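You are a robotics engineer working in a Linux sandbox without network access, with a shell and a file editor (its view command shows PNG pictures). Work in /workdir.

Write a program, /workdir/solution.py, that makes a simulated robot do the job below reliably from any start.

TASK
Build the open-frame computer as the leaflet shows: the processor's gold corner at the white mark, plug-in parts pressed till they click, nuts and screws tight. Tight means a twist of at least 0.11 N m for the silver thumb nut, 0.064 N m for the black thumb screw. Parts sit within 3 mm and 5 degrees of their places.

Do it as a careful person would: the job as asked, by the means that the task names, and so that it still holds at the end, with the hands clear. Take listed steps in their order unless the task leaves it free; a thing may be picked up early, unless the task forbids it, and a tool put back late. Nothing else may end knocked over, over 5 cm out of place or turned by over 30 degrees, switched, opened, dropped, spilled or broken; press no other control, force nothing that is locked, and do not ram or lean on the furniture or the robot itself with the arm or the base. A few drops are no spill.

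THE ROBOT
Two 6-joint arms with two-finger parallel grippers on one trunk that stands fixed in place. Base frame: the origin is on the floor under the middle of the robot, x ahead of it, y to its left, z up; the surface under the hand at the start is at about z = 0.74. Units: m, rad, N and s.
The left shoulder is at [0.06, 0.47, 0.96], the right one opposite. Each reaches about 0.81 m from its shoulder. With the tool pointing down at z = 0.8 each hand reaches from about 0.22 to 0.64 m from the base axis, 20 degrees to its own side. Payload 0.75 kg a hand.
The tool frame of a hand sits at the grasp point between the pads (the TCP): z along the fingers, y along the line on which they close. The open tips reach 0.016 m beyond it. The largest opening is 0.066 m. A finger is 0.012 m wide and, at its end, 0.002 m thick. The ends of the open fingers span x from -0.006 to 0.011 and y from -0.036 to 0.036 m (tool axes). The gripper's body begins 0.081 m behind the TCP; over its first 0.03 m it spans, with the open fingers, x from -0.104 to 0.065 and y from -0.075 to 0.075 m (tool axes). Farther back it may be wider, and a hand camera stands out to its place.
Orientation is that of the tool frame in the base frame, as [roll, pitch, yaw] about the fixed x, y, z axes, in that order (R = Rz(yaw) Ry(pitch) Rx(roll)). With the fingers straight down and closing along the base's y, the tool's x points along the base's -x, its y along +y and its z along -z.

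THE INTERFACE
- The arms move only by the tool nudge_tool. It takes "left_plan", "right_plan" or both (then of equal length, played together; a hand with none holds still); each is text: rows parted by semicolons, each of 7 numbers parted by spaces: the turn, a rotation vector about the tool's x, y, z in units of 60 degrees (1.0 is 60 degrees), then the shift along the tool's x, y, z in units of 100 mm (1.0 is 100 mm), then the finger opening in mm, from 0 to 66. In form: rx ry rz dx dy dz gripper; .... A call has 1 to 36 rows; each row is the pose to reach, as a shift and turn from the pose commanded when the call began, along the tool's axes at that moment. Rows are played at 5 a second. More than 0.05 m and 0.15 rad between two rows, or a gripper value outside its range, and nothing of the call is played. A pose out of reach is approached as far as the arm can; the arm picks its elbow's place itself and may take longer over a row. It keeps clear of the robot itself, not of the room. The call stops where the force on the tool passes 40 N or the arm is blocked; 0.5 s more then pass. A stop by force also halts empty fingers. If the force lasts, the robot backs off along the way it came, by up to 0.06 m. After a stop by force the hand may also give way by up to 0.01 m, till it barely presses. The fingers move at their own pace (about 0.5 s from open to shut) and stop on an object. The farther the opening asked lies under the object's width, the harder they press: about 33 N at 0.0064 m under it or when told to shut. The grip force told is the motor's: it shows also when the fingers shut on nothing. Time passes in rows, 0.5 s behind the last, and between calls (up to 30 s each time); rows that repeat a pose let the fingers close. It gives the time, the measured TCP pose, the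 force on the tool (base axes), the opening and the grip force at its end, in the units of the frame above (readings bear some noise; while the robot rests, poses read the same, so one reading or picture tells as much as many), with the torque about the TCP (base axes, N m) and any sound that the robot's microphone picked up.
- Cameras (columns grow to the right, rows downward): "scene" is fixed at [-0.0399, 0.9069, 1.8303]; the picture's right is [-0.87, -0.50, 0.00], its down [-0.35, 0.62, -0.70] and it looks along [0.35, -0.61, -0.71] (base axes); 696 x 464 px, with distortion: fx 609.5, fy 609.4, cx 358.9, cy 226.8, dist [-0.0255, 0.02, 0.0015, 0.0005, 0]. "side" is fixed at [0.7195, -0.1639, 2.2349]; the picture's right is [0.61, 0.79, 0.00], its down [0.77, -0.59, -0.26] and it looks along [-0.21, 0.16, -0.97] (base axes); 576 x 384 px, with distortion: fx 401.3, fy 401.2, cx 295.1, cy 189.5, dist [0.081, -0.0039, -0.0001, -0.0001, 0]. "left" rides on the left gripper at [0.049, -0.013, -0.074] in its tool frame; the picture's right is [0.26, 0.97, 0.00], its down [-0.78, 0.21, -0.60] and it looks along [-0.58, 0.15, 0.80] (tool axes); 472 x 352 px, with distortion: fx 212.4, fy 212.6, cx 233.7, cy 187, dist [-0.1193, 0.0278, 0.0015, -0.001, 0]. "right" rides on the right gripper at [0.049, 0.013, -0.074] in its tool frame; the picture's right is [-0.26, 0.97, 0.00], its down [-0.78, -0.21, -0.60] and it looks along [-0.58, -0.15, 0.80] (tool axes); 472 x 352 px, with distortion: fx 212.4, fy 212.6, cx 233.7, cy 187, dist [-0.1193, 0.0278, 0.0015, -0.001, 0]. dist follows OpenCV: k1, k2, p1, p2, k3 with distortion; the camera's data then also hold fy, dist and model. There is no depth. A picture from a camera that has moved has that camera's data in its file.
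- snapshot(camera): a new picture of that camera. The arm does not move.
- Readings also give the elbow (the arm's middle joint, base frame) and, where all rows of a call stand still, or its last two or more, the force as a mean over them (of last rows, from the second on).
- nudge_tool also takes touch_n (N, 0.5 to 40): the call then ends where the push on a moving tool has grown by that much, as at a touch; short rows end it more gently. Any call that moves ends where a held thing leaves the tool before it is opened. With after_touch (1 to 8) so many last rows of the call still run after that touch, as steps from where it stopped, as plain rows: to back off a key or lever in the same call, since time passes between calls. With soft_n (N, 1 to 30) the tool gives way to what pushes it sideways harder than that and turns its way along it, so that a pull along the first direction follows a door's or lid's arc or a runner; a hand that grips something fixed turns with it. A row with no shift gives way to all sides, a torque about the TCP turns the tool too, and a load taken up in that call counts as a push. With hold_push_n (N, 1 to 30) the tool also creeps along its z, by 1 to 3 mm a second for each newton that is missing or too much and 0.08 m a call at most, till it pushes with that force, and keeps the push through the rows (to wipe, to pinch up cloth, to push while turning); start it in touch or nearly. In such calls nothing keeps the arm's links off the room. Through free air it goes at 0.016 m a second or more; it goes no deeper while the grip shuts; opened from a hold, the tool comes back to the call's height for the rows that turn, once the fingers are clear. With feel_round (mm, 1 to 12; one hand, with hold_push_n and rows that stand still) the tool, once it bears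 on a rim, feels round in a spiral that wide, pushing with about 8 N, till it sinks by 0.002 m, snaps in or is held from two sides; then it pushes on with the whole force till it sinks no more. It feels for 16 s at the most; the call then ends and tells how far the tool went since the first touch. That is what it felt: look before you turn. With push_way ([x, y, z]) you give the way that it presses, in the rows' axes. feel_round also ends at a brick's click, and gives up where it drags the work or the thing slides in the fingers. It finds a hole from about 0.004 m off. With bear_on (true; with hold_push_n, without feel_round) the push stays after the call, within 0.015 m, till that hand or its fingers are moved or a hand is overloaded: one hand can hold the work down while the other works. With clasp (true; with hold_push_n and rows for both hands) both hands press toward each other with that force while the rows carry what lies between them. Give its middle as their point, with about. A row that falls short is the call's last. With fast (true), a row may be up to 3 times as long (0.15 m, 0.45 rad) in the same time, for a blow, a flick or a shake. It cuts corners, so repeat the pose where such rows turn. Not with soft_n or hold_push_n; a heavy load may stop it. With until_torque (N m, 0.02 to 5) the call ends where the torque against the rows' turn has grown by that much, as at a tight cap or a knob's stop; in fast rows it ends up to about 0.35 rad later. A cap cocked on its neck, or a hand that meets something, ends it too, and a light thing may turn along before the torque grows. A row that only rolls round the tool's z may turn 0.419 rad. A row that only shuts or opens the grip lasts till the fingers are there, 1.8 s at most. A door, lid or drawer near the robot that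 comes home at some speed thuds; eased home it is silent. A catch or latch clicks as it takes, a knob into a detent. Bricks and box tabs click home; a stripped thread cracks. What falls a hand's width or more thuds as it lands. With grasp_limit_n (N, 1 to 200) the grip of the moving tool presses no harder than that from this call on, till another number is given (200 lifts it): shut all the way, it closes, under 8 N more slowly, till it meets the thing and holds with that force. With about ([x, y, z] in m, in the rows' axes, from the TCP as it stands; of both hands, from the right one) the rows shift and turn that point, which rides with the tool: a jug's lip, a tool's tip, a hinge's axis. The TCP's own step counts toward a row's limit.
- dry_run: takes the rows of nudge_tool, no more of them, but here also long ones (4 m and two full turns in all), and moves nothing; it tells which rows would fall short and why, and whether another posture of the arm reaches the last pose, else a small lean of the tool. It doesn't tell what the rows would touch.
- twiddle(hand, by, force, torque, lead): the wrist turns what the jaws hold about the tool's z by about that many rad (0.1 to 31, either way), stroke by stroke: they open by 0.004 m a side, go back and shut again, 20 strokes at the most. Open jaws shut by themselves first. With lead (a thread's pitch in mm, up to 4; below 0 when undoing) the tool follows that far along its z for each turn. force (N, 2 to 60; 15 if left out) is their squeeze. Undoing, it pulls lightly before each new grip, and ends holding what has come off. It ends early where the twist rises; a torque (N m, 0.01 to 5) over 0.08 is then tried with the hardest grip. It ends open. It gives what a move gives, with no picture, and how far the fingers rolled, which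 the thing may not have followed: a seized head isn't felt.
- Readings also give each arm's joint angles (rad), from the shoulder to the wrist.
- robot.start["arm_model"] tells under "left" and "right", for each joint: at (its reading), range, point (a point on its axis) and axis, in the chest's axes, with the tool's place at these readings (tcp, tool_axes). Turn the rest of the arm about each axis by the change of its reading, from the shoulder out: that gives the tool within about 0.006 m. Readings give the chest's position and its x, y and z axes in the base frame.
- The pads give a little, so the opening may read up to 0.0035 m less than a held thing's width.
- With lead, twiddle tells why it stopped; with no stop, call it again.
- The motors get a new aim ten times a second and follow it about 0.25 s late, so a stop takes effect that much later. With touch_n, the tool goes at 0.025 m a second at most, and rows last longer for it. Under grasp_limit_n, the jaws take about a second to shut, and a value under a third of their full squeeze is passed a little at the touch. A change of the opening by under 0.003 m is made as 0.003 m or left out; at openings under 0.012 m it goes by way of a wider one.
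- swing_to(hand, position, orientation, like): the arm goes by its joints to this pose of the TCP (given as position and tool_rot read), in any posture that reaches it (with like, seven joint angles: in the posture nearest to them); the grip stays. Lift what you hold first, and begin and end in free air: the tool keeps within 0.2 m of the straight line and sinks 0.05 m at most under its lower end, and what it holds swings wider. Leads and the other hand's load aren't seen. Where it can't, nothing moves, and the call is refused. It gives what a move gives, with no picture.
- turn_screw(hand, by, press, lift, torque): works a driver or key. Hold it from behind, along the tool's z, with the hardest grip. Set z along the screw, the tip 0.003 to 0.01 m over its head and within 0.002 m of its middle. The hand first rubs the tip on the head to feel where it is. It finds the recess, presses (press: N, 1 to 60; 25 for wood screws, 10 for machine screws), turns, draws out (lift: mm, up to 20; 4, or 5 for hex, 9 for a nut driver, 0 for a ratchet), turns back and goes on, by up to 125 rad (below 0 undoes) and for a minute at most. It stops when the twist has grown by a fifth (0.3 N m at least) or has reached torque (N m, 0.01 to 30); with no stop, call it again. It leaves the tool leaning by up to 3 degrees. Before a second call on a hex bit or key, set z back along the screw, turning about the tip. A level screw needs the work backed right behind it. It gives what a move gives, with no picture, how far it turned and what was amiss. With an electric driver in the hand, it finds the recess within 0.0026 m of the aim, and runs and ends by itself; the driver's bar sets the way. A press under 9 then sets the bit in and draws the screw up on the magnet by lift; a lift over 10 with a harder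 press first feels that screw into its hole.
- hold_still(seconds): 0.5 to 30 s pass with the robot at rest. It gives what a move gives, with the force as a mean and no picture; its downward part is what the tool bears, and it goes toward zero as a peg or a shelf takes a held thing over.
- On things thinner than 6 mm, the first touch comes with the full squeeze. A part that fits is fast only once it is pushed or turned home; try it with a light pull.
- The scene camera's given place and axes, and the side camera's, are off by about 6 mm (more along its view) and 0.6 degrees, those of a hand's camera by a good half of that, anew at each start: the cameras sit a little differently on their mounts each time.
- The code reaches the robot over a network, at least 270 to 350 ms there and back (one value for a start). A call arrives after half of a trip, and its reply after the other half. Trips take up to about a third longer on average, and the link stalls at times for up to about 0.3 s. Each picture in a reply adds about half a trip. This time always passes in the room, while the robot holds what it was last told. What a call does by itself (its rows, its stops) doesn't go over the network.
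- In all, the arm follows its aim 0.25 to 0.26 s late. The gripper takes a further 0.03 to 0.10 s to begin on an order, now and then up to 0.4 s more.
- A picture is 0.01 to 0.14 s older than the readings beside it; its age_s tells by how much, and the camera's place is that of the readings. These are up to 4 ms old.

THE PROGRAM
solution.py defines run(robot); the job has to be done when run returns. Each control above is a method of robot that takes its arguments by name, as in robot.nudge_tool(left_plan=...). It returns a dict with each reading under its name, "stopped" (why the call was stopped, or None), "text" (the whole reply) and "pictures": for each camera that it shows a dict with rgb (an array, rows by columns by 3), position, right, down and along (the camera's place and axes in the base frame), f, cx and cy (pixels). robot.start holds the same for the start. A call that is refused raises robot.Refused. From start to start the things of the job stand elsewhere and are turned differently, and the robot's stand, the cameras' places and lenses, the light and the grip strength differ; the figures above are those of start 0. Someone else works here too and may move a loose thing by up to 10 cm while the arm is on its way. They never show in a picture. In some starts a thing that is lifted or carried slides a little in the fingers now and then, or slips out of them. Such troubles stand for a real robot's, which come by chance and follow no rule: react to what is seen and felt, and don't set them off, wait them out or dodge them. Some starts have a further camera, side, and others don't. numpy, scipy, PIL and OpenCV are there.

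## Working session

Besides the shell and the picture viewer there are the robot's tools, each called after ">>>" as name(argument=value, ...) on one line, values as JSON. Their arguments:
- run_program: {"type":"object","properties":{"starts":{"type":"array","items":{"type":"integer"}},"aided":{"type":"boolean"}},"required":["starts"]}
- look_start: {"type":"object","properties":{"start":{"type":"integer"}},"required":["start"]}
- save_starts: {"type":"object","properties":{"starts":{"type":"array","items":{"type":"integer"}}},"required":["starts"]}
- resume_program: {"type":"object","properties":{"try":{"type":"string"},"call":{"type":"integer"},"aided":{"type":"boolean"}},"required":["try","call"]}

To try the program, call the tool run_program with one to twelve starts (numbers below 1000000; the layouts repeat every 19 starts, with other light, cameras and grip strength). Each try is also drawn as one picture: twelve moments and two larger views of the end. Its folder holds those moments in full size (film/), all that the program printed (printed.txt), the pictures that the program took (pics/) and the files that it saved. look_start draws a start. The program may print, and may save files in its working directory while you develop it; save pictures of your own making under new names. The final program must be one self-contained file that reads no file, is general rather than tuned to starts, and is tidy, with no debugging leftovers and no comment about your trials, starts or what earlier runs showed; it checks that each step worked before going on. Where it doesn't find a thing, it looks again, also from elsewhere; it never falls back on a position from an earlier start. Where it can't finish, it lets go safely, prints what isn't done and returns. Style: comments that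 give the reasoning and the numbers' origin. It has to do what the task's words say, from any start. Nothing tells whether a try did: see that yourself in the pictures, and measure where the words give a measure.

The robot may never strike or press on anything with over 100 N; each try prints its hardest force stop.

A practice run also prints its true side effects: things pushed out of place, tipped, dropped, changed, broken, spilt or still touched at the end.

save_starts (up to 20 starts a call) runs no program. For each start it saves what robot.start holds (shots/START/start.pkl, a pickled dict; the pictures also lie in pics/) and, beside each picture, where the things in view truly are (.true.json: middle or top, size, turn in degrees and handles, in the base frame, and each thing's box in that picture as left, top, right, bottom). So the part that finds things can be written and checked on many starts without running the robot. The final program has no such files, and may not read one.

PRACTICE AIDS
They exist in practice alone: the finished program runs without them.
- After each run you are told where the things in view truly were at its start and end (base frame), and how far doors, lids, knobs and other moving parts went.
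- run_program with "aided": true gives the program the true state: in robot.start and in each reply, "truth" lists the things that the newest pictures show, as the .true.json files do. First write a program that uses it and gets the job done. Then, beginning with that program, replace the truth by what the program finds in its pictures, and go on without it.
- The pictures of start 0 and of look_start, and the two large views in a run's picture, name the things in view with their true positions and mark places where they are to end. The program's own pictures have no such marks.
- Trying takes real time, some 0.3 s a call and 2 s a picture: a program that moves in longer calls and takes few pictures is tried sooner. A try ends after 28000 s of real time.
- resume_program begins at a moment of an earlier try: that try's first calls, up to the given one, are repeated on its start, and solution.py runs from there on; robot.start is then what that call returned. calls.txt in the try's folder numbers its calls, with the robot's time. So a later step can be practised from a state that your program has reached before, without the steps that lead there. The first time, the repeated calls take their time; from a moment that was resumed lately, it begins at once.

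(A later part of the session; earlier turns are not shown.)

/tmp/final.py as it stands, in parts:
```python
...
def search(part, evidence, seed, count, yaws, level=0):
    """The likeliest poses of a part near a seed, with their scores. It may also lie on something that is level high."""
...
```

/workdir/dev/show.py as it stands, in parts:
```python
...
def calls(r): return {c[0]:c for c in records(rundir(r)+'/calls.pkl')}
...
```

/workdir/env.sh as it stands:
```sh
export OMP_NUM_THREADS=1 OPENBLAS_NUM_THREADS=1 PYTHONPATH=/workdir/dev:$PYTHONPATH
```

>>> run_program(starts=[251,252,253,254,255,256,257,258,259,260,261,262], aided=false)

```text
start 251: the program ran to its end; ended at 1500 s after 576 calls; force stops 0; side effects: none; picture: runs/037_start251/film.png
truly, at the start (base frame, m): processor middle [0.297, 0.375, 0.756], turned -90.0 degrees; red socket frame middle [0.362, -0.255, 0.757], turned -90.0 degrees; cooler fan middle [0.422, 0.37, 0.792], turned -90.0 degrees; silver thumb nut middle [0.267, -0.209, 0.753], turned -107.0 degrees; silver thumb nut middle [0.253, -0.286, 0.748], turned -5.0 degrees; gold heat shield middle [0.357, 0.375, 0.752], turned -90.0 degrees; memory module middle [0.362, 0.28, 0.765], turned -90.0 degrees; memory module middle [0.362, 0.232, 0.765], turned -90.0 degrees; tower cooler middle [0.554, 0.398, 0.781], turned -105.0 degrees; sound card middle [0.439, -0.328, 0.8], turned -90.0 degrees; graphics card middle [0.594, -0.293, 0.763], turned -134.0 degrees; black thumb screw middle [0.222, -0.322, 0.747], turned 136.0 degrees; black thumb screw middle [0.248, -0.4, 0.747], turned 149.0 degrees; purple system disk middle [0.512, 0.245, 0.796], turned -90.0 degrees; open computer frame middle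 [0.407, 0.01, 0.801], turned -90.0 degrees; memory holder middle [0.412, 0.32, 0.754], turned -90.0 degrees
truly, at the end (base frame, m): processor middle [0.355, -0.013, 0.763], turned -90.0 degrees; red socket frame middle [0.355, -0.014, 0.767], turned -90.0 degrees; cooler fan middle [0.422, 0.369, 0.792], turned -90.0 degrees; silver thumb nut middle [0.355, -0.057, 0.777], turned 114.0 degrees; silver thumb nut middle [0.355, 0.031, 0.777], turned -104.0 degrees; gold heat shield middle [0.408, -0.013, 0.768], turned -90.0 degrees; memory module middle [0.36, 0.11, 0.769], turned -90.0 degrees; memory module middle [0.362, 0.232, 0.765], turned -90.0 degrees; tower cooler middle [0.554, 0.398, 0.781], turned -105.0 degrees; sound card middle [0.439, -0.328, 0.8], turned -90.0 degrees; graphics card middle [0.594, -0.293, 0.763], turned -134.0 degrees; black thumb screw middle [0.222, -0.322, 0.747], turned 136.0 degrees; black thumb screw middle [0.248, -0.4, 0.747], turned 149.0 degrees; purple system disk middle [0.512, 0.245, 0.796], turned -90.0 degrees; memory holder middle [0.412, 0.32, 0.754], turned -90.0 degrees; card holder middle [0.412, -0.3, 0.761], turned -90.0 degrees
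memory 1: the memory does not sit in its place; trying again
memory 1: no way to take the memory to its place; trying again
memory 1: no way to take the memory to its place; trying again
memory 1: no way to take the memory to its place; trying again
memory 1: no way to take the memory to its place; trying again
memory 1: no way to take the memory to its place; trying again
memory 1: no way to take the memory to its place; trying again
memory 1: no way to take the memory to its place; trying again
memory 1: no way to take the memory to its place; trying again
memory 1: no way to take the memory to its place; trying again
Not finished: the memory could not be fitted. Not fitted: memory 1, memory 2, cooler, fan, sound card, graphics card, screw 1, screw 2, disk.

start 252: the program ran to its end; ended at 2960 s after 1108 calls; force stops 0; side effects: none; picture: runs/037_start252/film.png
truly, at the start (base frame, m): processor middle [0.275, 0.284, 0.756], turned -93.0 degrees; red socket frame middle [0.376, -0.359, 0.757], turned -87.0 degrees; cooler fan middle [0.4, 0.273, 0.792], turned -93.0 degrees; silver thumb nut middle [0.281, -0.28, 0.749], turned 4.0 degrees; silver thumb nut middle [0.307, -0.372, 0.753], turned -87.0 degrees; gold heat shield middle [0.335, 0.281, 0.752], turned -93.0 degrees; memory module middle [0.336, 0.186, 0.765], turned -93.0 degrees; memory module middle [0.334, 0.138, 0.765], turned -93.0 degrees; tower cooler middle [0.539, 0.321, 0.781], turned 146.0 degrees; sound card middle [0.457, -0.428, 0.8], turned -87.0 degrees; graphics card middle [0.657, -0.459, 0.758], turned -74.0 degrees; black thumb screw middle [0.253, -0.434, 0.747], turned -90.0 degrees; black thumb screw middle [0.285, -0.479, 0.753], turned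 -13.0 degrees; purple system disk middle [0.484, 0.144, 0.796], turned -93.0 degrees; card holder middle [0.428, -0.402, 0.761], turned -87.0 degrees; open computer frame middle [0.407, -0.09, 0.801], turned -90.0 degrees
truly, at the end (base frame, m): processor middle [0.354, -0.112, 0.763], turned -90.0 degrees; red socket frame middle [0.353, -0.113, 0.767], turned -90.0 degrees; cooler fan middle [0.318, -0.113, 0.844], turned -90.0 degrees; silver thumb nut middle [0.354, -0.156, 0.777], turned -114.0 degrees; gold heat shield middle [0.407, -0.112, 0.768], turned 90.0 degrees; memory module middle [0.359, -0.02, 0.779], turned 90.0 degrees; memory module middle [0.36, 0.007, 0.78], turned 90.0 degrees; tower cooler middle [0.339, -0.113, 0.827], turned -90.0 degrees; sound card middle [0.514, -0.171, 0.812], turned -90.0 degrees; graphics card middle [0.459, -0.142, 0.812], turned -90.0 degrees; black thumb screw middle [0.515, -0.23, 0.868], turned -111.0 degrees; black thumb screw middle [0.452, -0.23, 0.868], turned -73.0 degrees; purple system disk middle [0.47, 0.053, 0.8], turned -91.0 degrees; card holder middle [0.427, -0.403, 0.761], turned -88.0 degrees; green jack plug middle [0.517, 0.442, 0.747], turned -111.0 degrees; yellow jack plug middle [0.517, 0.512, 0.747], turned -96.0 degrees
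socket frame: row 3 (row 3: the arm would meet the other arm; short by 0.005 m and 0.017 rad); trying again
socket frame: row 1 (row 1: the arm would meet the other arm; short by 0.005 m and 0.017 rad); trying again
socket frame: row 1 (row 1: the arm would meet the other arm; short by 0.005 m and 0.017 rad); trying again
socket frame: row 1 (row 1: the arm would meet the other arm; short by 0.006 m and 0.017 rad); trying again
socket frame: row 1 (row 1: the arm would meet the other arm; short by 0.004 m and 0.017 rad); trying again
The computer is built.

start 253: the program ran to its end; ended at 1609 s after 593 calls; force stops 0; side effects: none; picture: runs/037_start253/film.png
truly, at the start (base frame, m): processor middle [0.297, 0.375, 0.756], turned -90.0 degrees; red socket frame middle [0.362, -0.255, 0.757], turned -90.0 degrees; cooler fan middle [0.602, 0.378, 0.786], turned -129.0 degrees; silver thumb nut middle [0.27, -0.186, 0.753], turned 32.0 degrees; silver thumb nut middle [0.311, -0.266, 0.753], turned -96.0 degrees; gold heat shield middle [0.357, 0.375, 0.752], turned -90.0 degrees; memory module middle [0.362, 0.28, 0.765], turned -90.0 degrees; memory module middle [0.362, 0.232, 0.765], turned -90.0 degrees; tower cooler middle [0.512, 0.37, 0.807], turned -90.0 degrees; sound card middle [0.439, -0.328, 0.8], turned -90.0 degrees; graphics card middle [0.558, -0.295, 0.765], turned 168.0 degrees; black thumb screw middle [0.305, -0.298, 0.753], turned 13.0 degrees; black thumb screw middle [0.273, -0.342, 0.753], turned 166.0 degrees; purple system disk middle [0.512, 0.245, 0.796], turned -90.0 degrees; open computer frame middle [0.407, 0.01, 0.801], turned -90.0 degrees; card holder middle [0.412, -0.3, 0.761], turned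 -90.0 degrees
truly, at the end (base frame, m): processor middle [0.354, -0.013, 0.763], turned -90.0 degrees; red socket frame middle [0.355, -0.013, 0.767], turned -90.0 degrees; cooler fan middle [0.602, 0.378, 0.786], turned -129.0 degrees; silver thumb nut middle [0.354, -0.057, 0.777], turned 72.0 degrees; silver thumb nut middle [0.354, 0.031, 0.777], turned 50.0 degrees; gold heat shield middle [0.416, 0.044, 0.776], turned 98.0 degrees; memory module middle [0.362, 0.28, 0.765], turned -90.0 degrees; memory module middle [0.362, 0.232, 0.765], turned -90.0 degrees; tower cooler middle [0.512, 0.37, 0.807], turned -90.0 degrees; sound card middle [0.44, -0.328, 0.8], turned -90.0 degrees; graphics card middle [0.558, -0.295, 0.765], turned 168.0 degrees; black thumb screw middle [0.304, -0.297, 0.753], turned 101.0 degrees; black thumb screw middle [0.273, -0.341, 0.753], turned 84.0 degrees; purple system disk middle [0.512, 0.245, 0.796], turned -90.0 degrees; memory holder middle [0.412, 0.32, 0.754], turned -90.0 degrees; card holder middle [0.412, -0.3, 0.761], turned -90.0 degrees
heat shield: the heat shield does not go in; trying again
heat shield: no way to take the heat shield to its place; trying again
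heat shield: no way to take the heat shield to its place; trying again
heat shield: no way to take the heat shield to its place; trying again
heat shield: no way to take the heat shield to its place; trying again
heat shield: no way to take the heat shield to its place; trying again
heat shield: no way to take the heat shield to its place; trying again
heat shield: no way to take the heat shield to its place; trying again
heat shield: no way to take the heat shield to its place; trying again
heat shield: no way to take the heat shield to its place; trying again
Not finished: the heat shield could not be fitted. Not fitted: heat shield, memory 1, memory 2, cooler, fan, sound card, graphics card, screw 1, screw 2, disk.

start 254: the program ran to its end; ended at 2667 s after 1020 calls; force stops 0; side effects: none; picture: runs/037_start254/film.png
truly, at the start (base frame, m): processor middle [0.279, 0.37, 0.756], turned -86.0 degrees; red socket frame middle [0.362, -0.255, 0.757], turned -90.0 degrees; cooler fan middle [0.404, 0.373, 0.792], turned -86.0 degrees; silver thumb nut middle [0.292, -0.215, 0.753], turned -90.0 degrees; silver thumb nut middle [0.251, -0.272, 0.749], turned -92.0 degrees; gold heat shield middle [0.339, 0.374, 0.752], turned -86.0 degrees; memory module middle [0.35, 0.279, 0.765], turned -86.0 degrees; memory module middle [0.353, 0.231, 0.765], turned -86.0 degrees; tower cooler middle [0.58, 0.405, 0.78], turned -147.0 degrees; sound card middle [0.44, -0.328, 0.8], turned -90.0 degrees; graphics card middle [0.563, -0.226, 0.789], turned 43.0 degrees; black thumb screw middle [0.27, -0.312, 0.753], turned 58.0 degrees; black thumb screw middle [0.264, -0.398, 0.753], turned 3.0 degrees; purple system disk middle [0.502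, 0.254, 0.796], turned -86.0 degrees; open computer frame middle [0.407, 0.01, 0.801], turned -90.0 degrees; card holder middle [0.412, -0.3, 0.761], turned -90.0 degrees
truly, at the end (base frame, m): processor middle [0.353, -0.012, 0.763], turned -90.0 degrees; red socket frame middle [0.353, -0.012, 0.767], turned -90.0 degrees; cooler fan middle [0.318, -0.011, 0.844], turned -91.0 degrees; silver thumb nut middle [0.354, 0.032, 0.777], turned 96.0 degrees; gold heat shield middle [0.406, -0.012, 0.768], turned -90.0 degrees; memory module middle [0.359, 0.081, 0.779], turned -90.0 degrees; memory module middle [0.359, 0.107, 0.779], turned -90.0 degrees; tower cooler middle [0.339, -0.012, 0.827], turned -90.0 degrees; sound card middle [0.514, -0.07, 0.812], turned -90.0 degrees; graphics card middle [0.459, -0.041, 0.812], turned -90.0 degrees; black thumb screw middle [0.514, -0.129, 0.868], turned -79.0 degrees; black thumb screw middle [0.451, -0.129, 0.868], turned -92.0 degrees; purple system disk middle [0.469, 0.154, 0.8], turned -90.0 degrees; memory holder middle [0.397, 0.322, 0.754], turned -86.0 degrees; card holder middle [0.412, -0.3, 0.761], turned -90.0 degrees; green jack plug middle [0.517, 0.498, 0.747], turned -101.0 degrees
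cooler: stopped in row 27 (left hand): the held thing left the tool; the commanded pose is now the measured one; trying again
cooler: stopped in row 5 (left hand): the held thing left the tool; the commanded pose is now the measured one; trying again
The computer is built.

start 255: the program ran to its end; ended at 2600 s after 1001 calls; force stops 8, the hardest at 40 N; side effects: none; picture: runs/037_start255/film.png
truly, at the start (base frame, m): processor middle [0.297, 0.375, 0.756], turned -90.0 degrees; red socket frame middle [0.362, -0.255, 0.757], turned -90.0 degrees; cooler fan middle [0.597, 0.358, 0.786], turned 72.0 degrees; silver thumb nut middle [0.25, -0.241, 0.749], turned -92.0 degrees; silver thumb nut middle [0.278, -0.295, 0.753], turned -95.0 degrees; gold heat shield middle [0.357, 0.375, 0.752], turned -90.0 degrees; memory module middle [0.362, 0.28, 0.765], turned -90.0 degrees; memory module middle [0.362, 0.232, 0.765], turned -90.0 degrees; tower cooler middle [0.512, 0.37, 0.807], turned -90.0 degrees; sound card middle [0.439, -0.328, 0.8], turned -90.0 degrees; graphics card middle [0.594, -0.317, 0.762], turned -72.0 degrees; black thumb screw middle [0.26, -0.341, 0.753], turned 43.0 degrees; black thumb screw middle [0.262, -0.408, 0.753], turned -50.0 degrees; purple system disk middle [0.512, 0.245, 0.796], turned -90.0 degrees; open computer frame middle [0.407, 0.01, 0.801], turned -90.0 degrees; memory holder middle [0.412, 0.32, 0.754], turned -90.0 degrees
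truly, at the end (base frame, m): processor middle [0.311, 0.067, 0.78], turned -94.0 degrees; red socket frame middle [0.31, 0.066, 0.784], turned -94.0 degrees; cooler fan middle [0.597, 0.358, 0.786], turned 72.0 degrees; silver thumb nut middle [0.313, 0.11, 0.799], turned 49.0 degrees; silver thumb nut middle [0.308, 0.022, 0.788], turned 93.0 degrees; gold heat shield middle [0.364, 0.064, 0.784], turned 87.0 degrees; memory module middle [0.34, 0.134, 0.791], turned 86.0 degrees; memory module middle [0.353, 0.253, 0.765], turned -94.0 degrees; tower cooler middle [0.512, 0.38, 0.807], turned -94.0 degrees; sound card middle [0.44, -0.328, 0.8], turned -90.0 degrees; graphics card middle [0.594, -0.317, 0.762], turned -72.0 degrees; black thumb screw middle [0.26, -0.341, 0.753], turned 43.0 degrees; black thumb screw middle [0.262, -0.408, 0.753], turned -50.0 degrees; purple system disk middle [0.504, 0.256, 0.796], turned -94.0 degrees; memory holder middle [0.409, 0.337, 0.754], turned -94.0 degrees; card holder middle [0.412, -0.3, 0.761], turned -90.0 degrees
processor: stopped in row 16 (left hand): the held thing left the tool; the commanded pose is now the measured one; trying again
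processor: its gold corner is not at the mark; trying again
heat shield: the heat shield has gone down beside its place; trying again
memory 1: the memory does not sit in its place; trying again
memory 1: stopped in row 4 (left hand): the force on the tool passed its limit at 40 N (the readings are from after the stop); the commanded pose is now the measured one; trying again
memory 1: stopped in row 5 (left hand): the force on the tool passed its limit at 40 N (the readings are from after the stop); the commanded pose is now the measured one; trying again
memory 1: stopped in row 5 (left hand): the force on the tool passed its limit at 40 N (the readings are from after the stop); the commanded pose is now the measured one; trying again
memory 1: something is in the way of the hand; trying again
memory 1: stopped in row 5 (left hand): the force on the tool passed its limit at 40 N (the readings are from after the stop); the commanded pose is now the measured one; trying again
memory 1: stopped in row 4 (left hand): the force on the tool passed its limit at 40 N (the readings are from after the stop); the commanded pose is now the measured one; trying again
memory 1: something is in the way of the hand; trying again
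memory 1: something is in the way of the hand; trying again
memory 1: something is in the way of the hand; trying again
Not finished: the memory could not be fitted. Not fitted: memory 1, memory 2, cooler, fan, sound card, graphics card, screw 1, screw 2, disk.

start 256: the program ran to its end; ended at 2543 s after 935 calls; force stops 0; side effects: none; picture: runs/037_start256/film.png
truly, at the start (base frame, m): processor middle [0.295, 0.385, 0.756], turned -91.0 degrees; red socket frame middle [0.362, -0.255, 0.757], turned -90.0 degrees; cooler fan middle [0.42, 0.377, 0.792], turned -91.0 degrees; silver thumb nut middle [0.243, -0.197, 0.749], turned -87.0 degrees; silver thumb nut middle [0.294, -0.281, 0.753], turned 134.0 degrees; gold heat shield middle [0.355, 0.384, 0.752], turned -91.0 degrees; memory module middle [0.358, 0.289, 0.765], turned -91.0 degrees; memory module middle [0.357, 0.241, 0.765], turned -91.0 degrees; tower cooler middle [0.6, 0.349, 0.78], turned -24.0 degrees; sound card middle [0.439, -0.328, 0.8], turned -90.0 degrees; graphics card middle [0.572, -0.27, 0.764], turned 19.0 degrees; black thumb screw middle [0.269, -0.331, 0.753], turned 61.0 degrees; black thumb screw middle [0.328, -0.4, 0.753], turned 13.0 degrees; purple system disk middle [0.508, 0.251, 0.796], turned -91.0 degrees; card holder middle [0.412, -0.3, 0.761], turned -90.0 degrees; open computer frame middle [0.407, 0.01, 0.801], turned -90.0 degrees
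truly, at the end (base frame, m): processor middle [0.354, -0.013, 0.763], turned -90.0 degrees; red socket frame middle [0.353, -0.014, 0.767], turned 90.0 degrees; cooler fan middle [0.319, -0.014, 0.844], turned -90.0 degrees; silver thumb nut middle [0.354, 0.031, 0.777], turned 104.0 degrees; silver thumb nut middle [0.354, -0.057, 0.777], turned -43.0 degrees; gold heat shield middle [0.407, -0.013, 0.768], turned 90.0 degrees; memory module middle [0.359, 0.079, 0.779], turned -90.0 degrees; memory module middle [0.359, 0.105, 0.779], turned -90.0 degrees; tower cooler middle [0.339, -0.013, 0.827], turned -90.0 degrees; sound card middle [0.514, -0.071, 0.812], turned -90.0 degrees; graphics card middle [0.459, -0.043, 0.812], turned -90.0 degrees; black thumb screw middle [0.515, -0.13, 0.868], turned -103.0 degrees; black thumb screw middle [0.452, -0.13, 0.868], turned -96.0 degrees; purple system disk middle [0.469, 0.153, 0.8], turned -90.0 degrees; memory holder middle [0.409, 0.329, 0.754], turned -91.0 degrees; card holder middle [0.406, -0.301, 0.761], turned -89.0 degrees
The computer is built.

start 257: the program ran to its end; ended at 2671 s after 1030 calls; force stops 0; side effects: none; picture: runs/037_start257/film.png
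truly, at the start (base frame, m): processor middle [0.297, 0.375, 0.756], turned -90.0 degrees; red socket frame middle [0.362, -0.255, 0.757], turned -90.0 degrees; cooler fan middle [0.6, 0.421, 0.786], turned 121.0 degrees; silver thumb nut middle [0.309, -0.215, 0.753], turned -172.0 degrees; silver thumb nut middle [0.25, -0.281, 0.749], turned -86.0 degrees; gold heat shield middle [0.357, 0.375, 0.752], turned -90.0 degrees; memory module middle [0.362, 0.28, 0.765], turned -90.0 degrees; memory module middle [0.362, 0.232, 0.765], turned -90.0 degrees; tower cooler middle [0.512, 0.37, 0.807], turned -90.0 degrees; sound card middle [0.439, -0.328, 0.8], turned -90.0 degrees; graphics card middle [0.517, -0.299, 0.8], turned -90.0 degrees; black thumb screw middle [0.297, -0.33, 0.759], turned -90.0 degrees; black thumb screw middle [0.27, -0.363, 0.753], turned 65.0 degrees; purple system disk middle [0.512, 0.245, 0.796], turned -90.0 degrees; open computer frame middle [0.407, 0.01, 0.801], turned -90.0 degrees; card holder middle [0.412, -0.3, 0.761], turned -90.0 degrees
truly, at the end (base frame, m): processor middle [0.354, -0.013, 0.763], turned -90.0 degrees; red socket frame middle [0.354, -0.013, 0.767], turned -90.0 degrees; cooler fan middle [0.32, -0.013, 0.844], turned 90.0 degrees; silver thumb nut middle [0.355, -0.056, 0.777], turned 162.0 degrees; silver thumb nut middle [0.355, 0.032, 0.777], turned 154.0 degrees; gold heat shield middle [0.408, -0.013, 0.768], turned 90.0 degrees; memory module middle [0.36, 0.08, 0.779], turned 90.0 degrees; memory module middle [0.36, 0.106, 0.779], turned -90.0 degrees; tower cooler middle [0.34, -0.013, 0.827], turned -90.0 degrees; sound card middle [0.515, -0.071, 0.812], turned -90.0 degrees; graphics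 card middle [0.46, -0.042, 0.812], turned -90.0 degrees; black thumb screw middle [0.452, -0.13, 0.868], turned 146.0 degrees; black thumb screw middle [0.515, -0.13, 0.868], turned -79.0 degrees; purple system disk middle [0.47, 0.153, 0.8], turned -90.0 degrees; memory holder middle [0.412, 0.322, 0.754], turned -90.0 degrees; card holder middle [0.411, -0.3, 0.761], turned -90.0 degrees
fan: the fan does not go in; trying again
The computer is built.

start 258: the program ran to its end; ended at 2610 s after 981 calls; force stops 0; side effects: none; picture: runs/037_start258/film.png
truly, at the start (base frame, m): processor middle [0.279, 0.394, 0.756], turned -94.0 degrees; red socket frame middle [0.362, -0.255, 0.757], turned -90.0 degrees; cooler fan middle [0.404, 0.38, 0.792], turned -94.0 degrees; silver thumb nut middle [0.272, -0.24, 0.753], turned 107.0 degrees; silver thumb nut middle [0.305, -0.277, 0.753], turned 140.0 degrees; gold heat shield middle [0.339, 0.39, 0.752], turned -94.0 degrees; memory module middle [0.338, 0.294, 0.765], turned -94.0 degrees; memory module middle [0.334, 0.247, 0.765], turned -94.0 degrees; tower cooler middle [0.584, 0.36, 0.778], turned -129.0 degrees; sound card middle [0.439, -0.328, 0.8], turned -90.0 degrees; graphics card middle [0.517, -0.299, 0.8], turned -90.0 degrees; black thumb screw middle [0.233, -0.319, 0.747], turned 24.0 degrees; black thumb screw middle [0.26, -0.387, 0.753], turned 69.0 degrees; purple system disk middle [0.485, 0.249, 0.796], turned -94.0 degrees; open computer frame middle [0.407, 0.01, 0.801], turned -90.0 degrees; card holder middle [0.412, -0.3, 0.761], turned -90.0 degrees
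truly, at the end (base frame, m): processor middle [0.354, -0.013, 0.763], turned -90.0 degrees; red socket frame middle [0.354, -0.012, 0.767], turned -89.0 degrees; cooler fan middle [0.319, -0.012, 0.844], turned -89.0 degrees; silver thumb nut middle [0.354, 0.031, 0.777], turned -82.0 degrees; silver thumb nut middle [0.354, -0.057, 0.777], turned -52.0 degrees; gold heat shield middle [0.407, -0.013, 0.768], turned -90.0 degrees; memory module middle [0.359, 0.079, 0.779], turned -90.0 degrees; memory module middle [0.359, 0.105, 0.78], turned -90.0 degrees; tower cooler middle [0.34, -0.013, 0.827], turned -89.0 degrees; sound card middle [0.515, -0.071, 0.812], turned -90.0 degrees; graphics card middle [0.46, -0.042, 0.812], turned -90.0 degrees; black thumb screw middle [0.515, -0.13, 0.868], turned -74.0 degrees; black thumb screw middle [0.452, -0.13, 0.868], turned -96.0 degrees; purple system disk middle [0.469, 0.153, 0.8], turned -90.0 degrees; memory holder middle [0.39, 0.332, 0.754], turned -94.0 degrees; card holder middle [0.412, -0.3, 0.761], turned -90.0 degrees
nut 1: the nut does not go in; trying again
The computer is built.

start 259: the program ran to its end; ended at 2488 s after 951 calls; force stops 0; side effects: none; picture: runs/037_start259/film.png
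truly, at the start (base frame, m): processor middle [0.29, 0.376, 0.756], turned -87.0 degrees; red socket frame middle [0.362, -0.255, 0.757], turned -90.0 degrees; cooler fan middle [0.415, 0.376, 0.792], turned -87.0 degrees; silver thumb nut middle [0.304, -0.227, 0.753], turned -179.0 degrees; silver thumb nut middle [0.274, -0.273, 0.753], turned 25.0 degrees; gold heat shield middle [0.35, 0.378, 0.752], turned -87.0 degrees; memory module middle [0.36, 0.284, 0.765], turned -87.0 degrees; memory module middle [0.362, 0.236, 0.765], turned -87.0 degrees; tower cooler middle [0.579, 0.386, 0.78], turned -156.0 degrees; sound card middle [0.439, -0.328, 0.8], turned -90.0 degrees; graphics card middle [0.56, -0.239, 0.786], turned 27.0 degrees; black thumb screw middle [0.297, -0.33, 0.759], turned -90.0 degrees; black thumb screw middle [0.271, -0.359, 0.753], turned 60.0 degrees; purple system disk middle [0.511, 0.256, 0.796], turned -87.0 degrees; open computer frame middle [0.407, 0.01, 0.801], turned -90.0 degrees; card holder middle [0.412, -0.3, 0.761], turned -90.0 degrees
truly, at the end (base frame, m): processor middle [0.354, -0.013, 0.763], turned -90.0 degrees; red socket frame middle [0.355, -0.013, 0.767], turned -90.0 degrees; cooler fan middle [0.319, -0.013, 0.844], turned -90.0 degrees; silver thumb nut middle [0.355, -0.057, 0.777], turned -17.0 degrees; silver thumb nut middle [0.354, 0.031, 0.777], turned -168.0 degrees; gold heat shield middle [0.408, -0.013, 0.768], turned -90.0 degrees; memory module middle [0.359, 0.079, 0.779], turned 90.0 degrees; memory module middle [0.359, 0.106, 0.779], turned -90.0 degrees; tower cooler middle [0.34, -0.013, 0.827], turned -90.0 degrees; sound card middle [0.515, -0.071, 0.812], turned -90.0 degrees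; graphics card middle [0.46, -0.042, 0.812], turned -90.0 degrees; black thumb screw middle [0.516, -0.13, 0.868], turned 125.0 degrees; black thumb screw middle [0.453, -0.13, 0.868], turned -85.0 degrees; purple system disk middle [0.469, 0.153, 0.8], turned -90.0 degrees; memory holder middle [0.407, 0.327, 0.754], turned -88.0 degrees; card holder middle [0.411, -0.3, 0.761], turned -90.0 degrees
The computer is built.

start 260: the program ran to its end; ended at 2541 s after 961 calls; force stops 0; side effects: none; picture: runs/037_start260/film.png
truly, at the start (base frame, m): processor middle [0.285, 0.389, 0.756], turned -87.0 degrees; red socket frame middle [0.362, -0.255, 0.757], turned -90.0 degrees; cooler fan middle [0.41, 0.391, 0.792], turned -87.0 degrees; silver thumb nut middle [0.292, -0.215, 0.753], turned -90.0 degrees; silver thumb nut middle [0.247, -0.255, 0.747], turned -137.0 degrees; gold heat shield middle [0.345, 0.392, 0.752], turned -87.0 degrees; memory module middle [0.355, 0.297, 0.765], turned -87.0 degrees; memory module middle [0.358, 0.249, 0.765], turned -87.0 degrees; tower cooler middle [0.593, 0.4, 0.776], turned 88.0 degrees; sound card middle [0.439, -0.328, 0.8], turned -90.0 degrees; graphics card middle [0.591, -0.262, 0.762], turned 87.0 degrees; black thumb screw middle [0.263, -0.304, 0.753], turned 63.0 degrees; black thumb screw middle [0.345, -0.397, 0.753], turned 46.0 degrees; purple system disk middle [0.507, 0.271, 0.796], turned -87.0 degrees; open computer frame middle [0.407, 0.01, 0.801], turned -90.0 degrees; card holder middle [0.412, -0.3, 0.761], turned -90.0 degrees
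truly, at the end (base frame, m): processor middle [0.343, -0.029, 0.763], turned -85.0 degrees; red socket frame middle [0.343, -0.028, 0.767], turned -85.0 degrees; cooler fan middle [0.309, -0.032, 0.844], turned -85.0 degrees; silver thumb nut middle [0.348, -0.072, 0.777], turned 139.0 degrees; silver thumb nut middle [0.34, 0.015, 0.777], turned 34.0 degrees; gold heat shield middle [0.396, -0.024, 0.768], turned 95.0 degrees; memory module middle [0.34, 0.064, 0.779], turned 95.0 degrees; memory module middle [0.338, 0.09, 0.78], turned 95.0 degrees; tower cooler middle [0.329, -0.03, 0.827], turned -85.0 degrees; sound card middle [0.509, -0.071, 0.812], turned -85.0 degrees; graphics card middle [0.452, -0.048, 0.812], turned -84.0 degrees; black thumb screw middle [0.515, -0.13, 0.868], turned -96.0 degrees; black thumb screw middle [0.452, -0.136, 0.868], turned -74.0 degrees; purple system disk middle [0.443, 0.147, 0.8], turned -85.0 degrees; memory holder middle [0.403, 0.341, 0.754], turned -87.0 degrees; card holder middle [0.411, -0.301, 0.761], turned -90.0 degrees
nut 2: the nut does not sit in its place; trying again
The computer is built.

start 261: the program ran to its end; ended at 2794 s after 1045 calls; force stops 0; side effects: none; picture: runs/037_start261/film.png
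truly, at the start (base frame, m): processor middle [0.294, 0.448, 0.756], turned -98.0 degrees; red socket frame middle [0.362, -0.205, 0.757], turned -90.0 degrees; cooler fan middle [0.417, 0.426, 0.792], turned -98.0 degrees; silver thumb nut middle [0.278, -0.19, 0.753], turned 103.0 degrees; silver thumb nut middle [0.264, -0.242, 0.753], turned -77.0 degrees; gold heat shield middle [0.354, 0.44, 0.752], turned -98.0 degrees; memory module middle [0.345, 0.345, 0.765], turned -98.0 degrees; memory module middle [0.338, 0.298, 0.765], turned -98.0 degrees; tower cooler middle [0.55, 0.446, 0.78], turned -106.0 degrees; sound card middle [0.439, -0.278, 0.8], turned -90.0 degrees; graphics card middle [0.579, -0.249, 0.781], turned 77.0 degrees; black thumb screw middle [0.297, -0.28, 0.759], turned -90.0 degrees; black thumb screw middle [0.278, -0.32, 0.753], turned -22.0 degrees; purple system disk middle [0.489, 0.289, 0.796], turned -98.0 degrees; open computer frame middle [0.407, 0.06, 0.801], turned -90.0 degrees; card holder middle [0.412, -0.25, 0.761], turned -90.0 degrees
truly, at the end (base frame, m): processor middle [0.354, 0.037, 0.763], turned -90.0 degrees; red socket frame middle [0.355, 0.038, 0.767], turned -90.0 degrees; cooler fan middle [0.32, 0.037, 0.844], turned -90.0 degrees; silver thumb nut middle [0.354, -0.007, 0.777], turned 171.0 degrees; silver thumb nut middle [0.355, 0.081, 0.777], turned 45.0 degrees; gold heat shield middle [0.407, 0.036, 0.768], turned 89.0 degrees; memory module middle [0.36, 0.128, 0.78], turned -90.0 degrees; memory module middle [0.36, 0.154, 0.78], turned -90.0 degrees; tower cooler middle [0.34, 0.037, 0.827], turned -90.0 degrees; sound card middle [0.514, -0.023, 0.812], turned -91.0 degrees; graphics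 card middle [0.459, 0.006, 0.812], turned -90.0 degrees; black thumb screw middle [0.451, -0.081, 0.868], turned 57.0 degrees; black thumb screw middle [0.514, -0.082, 0.868], turned 42.0 degrees; purple system disk middle [0.471, 0.202, 0.8], turned -91.0 degrees; memory holder middle [0.4, 0.378, 0.754], turned -98.0 degrees; blue jack plug middle [0.517, -0.523, 0.747], turned 94.0 degrees
screw 2: the fingers do not hold the part; trying again
screw 2: something is in the way of the hand; trying again
The computer is built.

start 262: the program ran to its end; ended at 2553 s after 983 calls; force stops 0; side effects: none; picture: runs/037_start262/film.png
truly, at the start (base frame, m): processor middle [0.347, 0.425, 0.756], turned -90.0 degrees; red socket frame middle [0.412, -0.205, 0.757], turned -90.0 degrees; cooler fan middle [0.472, 0.42, 0.792], turned -90.0 degrees; silver thumb nut middle [0.304, -0.13, 0.747], turned 55.0 degrees; silver thumb nut middle [0.342, -0.215, 0.753], turned -90.0 degrees; gold heat shield middle [0.407, 0.425, 0.752], turned -90.0 degrees; memory module middle [0.412, 0.33, 0.765], turned -90.0 degrees; memory module middle [0.412, 0.282, 0.765], turned -90.0 degrees; tower cooler middle [0.642, 0.466, 0.78], turned -142.0 degrees; sound card middle [0.489, -0.278, 0.8], turned -90.0 degrees; graphics card middle [0.599, -0.247, 0.765], turned 168.0 degrees; black thumb screw middle [0.304, -0.25, 0.747], turned -90.0 degrees; black thumb screw middle [0.368, -0.358, 0.753], turned 129.0 degrees; purple system disk middle [0.562, 0.295, 0.796], turned -90.0 degrees; open computer frame middle [0.457, 0.06, 0.801], turned -90.0 degrees; memory holder middle [0.462, 0.37, 0.754], turned -90.0 degrees
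truly, at the end (base frame, m): processor middle [0.404, 0.037, 0.763], turned -90.0 degrees; red socket frame middle [0.403, 0.037, 0.767], turned 90.0 degrees; cooler fan middle [0.368, 0.038, 0.844], turned -90.0 degrees; silver thumb nut middle [0.404, 0.082, 0.777], turned -54.0 degrees; silver thumb nut middle [0.404, -0.006, 0.777], turned 100.0 degrees; gold heat shield middle [0.457, 0.037, 0.768], turned -90.0 degrees; memory module middle [0.409, 0.129, 0.779], turned -90.0 degrees; memory module middle [0.409, 0.155, 0.78], turned -91.0 degrees; tower cooler middle [0.389, 0.037, 0.827], turned -90.0 degrees; sound card middle [0.564, -0.021, 0.812], turned -90.0 degrees; graphics card middle [0.509, 0.007, 0.812], turned -91.0 degrees; black thumb screw middle [0.501, -0.08, 0.868], turned -101.0 degrees; black thumb screw middle [0.564, -0.08, 0.872], turned -151.0 degrees; purple system disk middle [0.52, 0.203, 0.8], turned -90.0 degrees; memory holder middle [0.46, 0.375, 0.754], turned -89.0 degrees
disk: the disk does not go in; trying again
The computer is built.
```

```bash
cd /workdir; ls runs/037_start262 | head; ls runs/037_start262/pics | wc -l; ls runs/037_start262/pics | tail -3; sed -n 1,2p runs/037_start262/calls.txt | cut -c1-300; grep -n "until_torque\|torque" runs/037_start262/calls.txt | tail -32 | cut -c1-60,200-420 | cut -c1-220
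```

```text
calls.txt
film
film.png
pics
printed.txt
solution.py
688
998_right.png
999_left.json
999_left.png
1 3.4 s nudge_tool
2 5.5 s nudge_tool
```

```bash
cd /workdir; for f in runs/036_start2*/log.txt runs/035_start*/log.txt; do awk -v f=$(basename $(dirname $f) | sed 's/.*start//') '/STEP/{st=$4" "$5; on=($4=="memory"); o=""} on&&/ seen | rocked | home\? /{l=$0; gsub(/[\[\]]/,"",l); split(l,a," "); o=o sprintf(" %s%.1f/%.1f",($3=="seen"?"|S":($3=="home?"?"H":"")),a[5],a[6])} on&&/heard: snap/{o=o" *"} on&&/TROUBLE/{o=o" T"} on&&/TOOK/{print f, $5, o}' $f; done | cut -c1-330
```

```text
229 1  |S2.1/-0.6 5.1/-1.8 H5.3/0.4 |S1.9/-0.8 2.8/-1.5 7.4/-3.9 H7.0/-1.3 |S-1.8/5.3 -2.2/3.2 * -2.7/-0.3
229 2  |S-0.2/5.5 -0.6/4.1 -1.0/1.5 * -0.2/-3.1
230 1  |S-0.5/2.8 *
230 2  |S1.1/5.5 -0.1/1.3 *
233 1  |S3.0/-3.8 |S-0.4/2.8 8.6/-5.1 H6.2/-3.2 |S0.2/2.8 9.8/-6.2 H6.0/-3.4 |S2.6/-4.2 T |S0.2/3.4 -1.4/2.2 * -1.2/-3.0
236 1  |S-0.1/1.8 0.7/-0.9 * 0.8/-5.6
236 2  |S0.6/5.1 *
237 1  |S-0.5/5.7 *
237 2  |S1.0/1.2 *
238 1  |S-0.2/5.8 *
238 2  |S1.5/3.8 * 0.0/-3.2
240 1  |S-0.3/5.4 0.3/2.5 * 0.8/-2.1
240 2  |S1.0/6.0 0.9/3.0 * -0.2/-1.1
242 1  |S-1.0/2.9 *
242 2  |S0.5/6.4 0.5/4.5 1.1/1.1 * 1.1/-4.3
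243 1  |S0.1/6.7 -0.4/3.3 * -1.1/-0.2
243 2  |S-0.5/5.8 -0.5/2.9 -0.2/1.5 * 0.5/-3.5
245 1  |S0.1/2.4 -1.0/-2.4 *
245 2  |S-0.3/5.0 -0.8/1.4 -0.7/0.4 * -0.3/-5.1
246 1  |S-0.5/3.5 *
246 2  |S-0.9/5.0 * -0.2/-1.4
212 1  |S0.5/3.2 -0.0/0.9 * -0.7/-2.9
212 2  |S0.3/6.2 *
213 1  |S0.2/5.2 *
213 2  |S-0.2/4.6 *
215 1  |S2.9/-1.3 3.3/-2.5 7.1/-4.3 H6.2/-1.6 |S2.6/-1.7 3.8/-2.3 H3.0/-0.8 |S2.5/-1.5 3.2/-2.1 5.8/-3.5 H3.0/-1.3 |S-0.7/5.1 -1.1/3.6 -1.0/2.7 * -1.2/-1.3
215 2  |S-0.8/5.7 -0.3/3.2 * 0.5/-1.5
216 1  |S1.0/5.5 9.0/-3.5 H6.3/-1.0 |S2.8/-0.3 |S2.6/-0.5 5.4/-2.2 H5.5/-0.7 |S2.3/-0.6 5.8/-2.2 H4.5/-0.5 |S-1.4/5.7 -1.8/3.8 -2.1/2.1 -2.4/-0.9 *
216 2  |S-0.5/5.8 0.1/1.1 *
217 1  |S0.1/4.8 0.0/1.9 -0.8/-1.5 *
217 2  |S0.4/5.6 *
218 1  |S-0.2/5.3 *
218 2  |S0.1/5.3 *
220 1  |S-0.7/4.6 0.6/-0.7 *
220 2  |S-0.9/6.3 0.3/3.1 * 0.7/-1.8
221 1  |S-0.9/5.7 -1.0/2.8 * -0.2/-1.9
221 2  |S1.6/3.9 0.6/1.2 -0.1/-1.5 *
222 1  |S-1.0/5.5 -1.0/2.6 * -0.2/-1.5
222 2  |S1.1/4.6 0.7/1.4 * -0.1/-2.6
224 1  |S1.0/1.3 0.2/-1.2 0.3/-2.9 * 0.1/-7.4
224 2  |S0.6/5.5 *
225 1  |S1.5/-2.6 0.5/-5.5 *
225 2  |S0.5/6.8 *
226 1  |S0.9/3.6 *
226 2  |S-0.5/5.1 *
```

View /workdir/runs/037_start253/film.png

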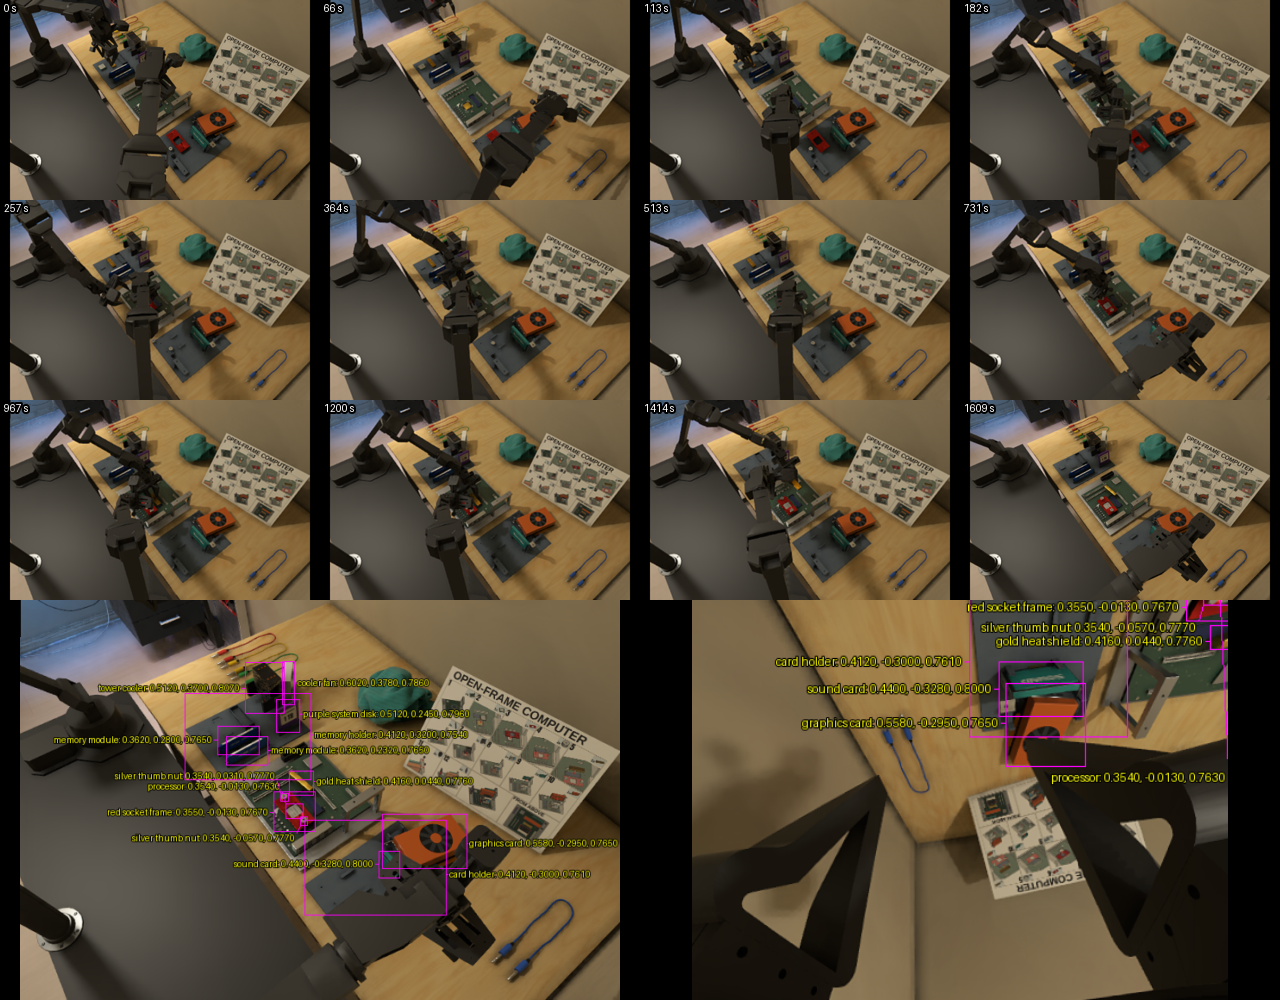

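```bash
cd /workdir; awk 'NR>=790 && NR<=950 {printf "%s:%s%.0f ", $1, substr($4,1,1), $2-p} {p=$2}' runs/037_start262/calls.txt; echo; for f in runs/036_start2*/log.txt runs/035_start*/log.txt; do awk -v f=$(basename $(dirname $f) | sed 's/.*start//') '/STEP/{st=$4 $5; t=0; n=0} / rolled /{t+=$4; n++} / twist /{l=$0; gsub(/[\[\]]/,"",l); split(l,a," "); lean=atan2(sqrt(a[5]^2+a[6]^2),-a[7])*57.3} / tight /{o=o sprintf(" %s %.1f/%d@%.0f",substr(st,1,1),t/6.283,n,lean)} END{print f,o}' $f; done; ls runs/037_start253/pics/*.png | wc -l; ls runs/037_start253/pics/ | tail -2; awk 'NR>=340 && NR<=520 {printf "%s:%s%.0f ", $1, substr($4,1,1), $2-p} {p=$2}' runs/037_start253/calls.txt
```

```text
790:n2 791:s0 792:n3 793:n1 794:n2 795:n2 796:n1 797:n1 798:n2 799:n5 800:s0 801:n5 802:s0 803:n4 804:s0 805:n5 806:s0 807:n4 808:s0 809:n5 810:s0 811:n9 812:s0 813:n4 814:s0 815:n3 816:n3 817:s0 818:n4 819:n2 820:n2 821:s0 822:n6 823:n5 824:s0 825:s1 826:n3 827:s0 828:n3 829:s0 830:n3 831:n2 832:s0 833:n3 834:s0 835:n3 836:n2 837:n3 838:n5 839:s0 840:s1 841:n2 842:s0 843:s1 844:n2 845:n2 846:n2 847:s0 848:s1 849:n6 850:n4 851:s0 852:n4 853:s0 854:n3 855:s0 856:n3 857:s0 858:n2 859:n2 860:n1 861:n2 862:n2 863:n1 864:n1 865:n2 866:s0 867:n3 868:s0 869:n3 870:s0 871:n3 872:s0 873:n2 874:n2 875:n2 876:n1 877:n2 878:n2 879:n4 880:s0 881:n4 882:s0 883:n4 884:s0 885:n3 886:s0 887:n2 888:n2 889:s0 890:n8 891:n2 892:n10 893:s0 894:s1 895:n3 896:s0 897:n3 898:s0 899:n3 900:n2 901:s0 902:n3 903:n5 904:n5 905:n5 906:n5 907:s0 908:s1 909:n3 910:s0 911:n3 912:n2 913:s0 914:n3 915:n5 916:n5 917:n5 918:n5 919:s0 920:s1 921:n4 922:s0 923:n3 924:n2 925:s0 926:n3 927:s0 928:n3 929:n5 930:n5 931:n5 932:n5 933:s0 934:s1 935:n3 936:s0 937:n3 938:s0 939:s1 940:n3 941:n5 942:n5 943:n5 944:s0 945:s1 946:n3 947:n1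 948:n2 949:n2 950:n1 
228  n 6.3/9@0 n 6.2/9@0
229  n 6.3/8@0 n 6.2/8@0 s 6.1/8@0 s 6.6/9@1
230  n 6.1/8@0 n 6.1/8@0 s 6.0/8@0 s 6.1/8@0
233  n 6.1/8@0 n 6.3/8@0
236  n 6.1/8@0 n 6.1/9@0 s 6.0/8@0 s 6.3/12@0
237  n 6.1/8@0 n 6.1/8@1 s 6.0/8@0 s 6.2/9@0
238  n 6.2/9@0 n 6.2/8@0 s 6.1/8@1 s 6.5/13@0
240  n 6.1/9@0 n 6.1/8@0 s 6.0/8@0 s 6.2/9@0
242  n 6.2/9@0 n 6.1/8@0 s 6.3/8@0 s 6.1/8@6
243  n 6.1/8@0 n 6.3/8@0
245  n 6.2/8@0 n 6.1/8@0 s 6.4/9@0 s 6.6/14@0
246  n 6.1/8@0 n 6.2/8@0 s 6.1/9@0 s 6.3/10@0
212  n 6.3/8@0 n 6.2/9@0 s 6.1/8@0 s 6.0/8@9
213  n 6.2/8@0 n 6.3/8@0 s 6.0/8@0 s 6.1/9@0
215  n 6.2/9@0 n 6.2/8@0 s 6.0/8@0 s 6.2/10@0
216  n 6.1/8@0 n 6.2/8@0 s 6.0/8@0 s 6.0/8@0
217  n 6.2/8@0 n 6.1/8@0 s 6.2/9@1 s 6.4/13@0
218  n 6.1/8@0 n 6.1/8@0 s 6.1/8@0 s 6.2/9@0
220  n 6.1/8@0 n 6.1/8@0 s 6.1/8@0 s 6.3/8@0
221  n 6.2/8@0 n 6.2/8@0 s 6.0/8@0 s 6.0/8@0
222  n 6.1/8@0 n 6.1/9@0 s 6.0/8@0 s 6.1/8@0
224  n 6.2/8@0 n 6.2/9@0
225  n 6.4/10@0 n 6.2/9@0 s 6.7/16@0 s 6.3/12@3
226  n 6.1/8@0 n 6.4/10@0 s 6.0/8@0
172
645_right.json
645_right.png
340:n4 341:s0 342:n4 343:n5 344:s0 345:s1 346:n3 347:n2 348:n2 349:n2 350:n2 351:n2 352:n7 353:n2 354:n2 355:n2 356:n2 357:n2 358:n7 359:n2 360:n2 361:n2 362:n2 363:n2 364:n7 365:n2 366:n2 367:n2 368:n2 369:n2 370:n2 371:n7 372:n2 373:n2 374:n2 375:n2 376:n2 377:s0 378:s2 379:n4 380:s0 381:n3 382:s0 383:n3 384:s0 385:n3 386:s0 387:n3 388:n3 389:n5 390:n5 391:n5 392:s0 393:s2 394:n3 395:n2 396:n2 397:n2 398:n2 399:n2 400:n7 401:n2 402:n2 403:n2 404:n2 405:n2 406:n7 407:n2 408:n2 409:n2 410:n2 411:n2 412:n7 413:n2 414:n2 415:n2 416:n2 417:n2 418:n7 419:n2 420:n2 421:n2 422:n2 423:n2 424:s0 425:s2 426:n4 427:s0 428:n3 429:s0 430:n3 431:s0 432:s1 433:n4 434:s0 435:n3 436:s1 437:n3 438:n3 439:n5 440:n5 441:s0 442:s1 443:n3 444:n2 445:n2 446:n2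 447:n2 448:n2 449:n7 450:n2 451:n2 452:n2 453:n2 454:n2 455:n7 456:n2 457:n2 458:s0 459:s2 460:n4 461:s0 462:s1 463:n4 464:s0 465:n3 466:s0 467:n3 468:n3 469:n5 470:n5 471:n5 472:n5 473:s0 474:s2 475:n4 476:n2 477:n2 478:n2 479:n2 480:n7 481:n2 482:n2 483:n2 484:n2 485:n7 486:n2 487:n2 488:n2 489:n2 490:n7 491:n2 492:n2 493:n2 494:n2 495:n2 496:n7 497:n2 498:n2 499:n2 500:n2 501:n2 502:s0 503:s2 504:n3 505:n1 506:n2 507:n2 508:n1 509:n2 510:s0 511:n7 512:s0 513:n5 514:n2 515:n2 516:n1 517:n2 518:s0 519:n5 520:s0 
```

```bash
cd /workdir; . ./env.sh; cat > /tmp/sheet.py <<'EOF'
import sys,glob,cv2,numpy as np,re
run=sys.argv[1]; calls=[int(x) for x in sys.argv[2].split(',')]
snaps=[int(l.split()[0]) for l in open(f'/workdir/runs/{run}/calls.txt') if 'snapshot' in l]
fs=sorted(glob.glob(f'/workdir/runs/{run}/pics/*.png'),key=lambda f:int(re.search(r'(\d+)_\w+\.png',f).group(1)))
print(len(fs),len(snaps),[f.split('/')[-1] for f in fs[:8]],[f.split('/')[-1] for f in fs[-3:]])
fs=fs[-len(snaps):]; ims=[]
for c in calls:
    k=int(np.argmin(np.abs(np.array(snaps)-c))); im=cv2.imread(fs[k]); im=(255*(im/255.)**(1/1.4)).astype(np.uint8)
    im=np.ascontiguousarray(im[::-1,::-1][40:300,70:400]); cv2.putText(im,f'{snaps[k]} '+fs[k].split('/')[-1],(4,16),0,.5,(0,255,255),1); ims.append(im)
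while len(ims)%4: ims.append(ims[0]*0)
cv2.imwrite('/tmp/a.png',np.vstack([np.hstack(ims[i:i+4]) for i in range(0,len(ims),4)]))
EOF
python3 /tmp/sheet.py 037_start253 400,430,460,475,485,495,505,512,520,530,540,548
```

```text
172 168 ['000_scene.png', '000_left.png', '000_right.png', '000_side.png', '004_left.png', '005_left.png', '008_left.png', '010_left.png'] ['637_right.png', '643_left.png', '645_right.png']
```

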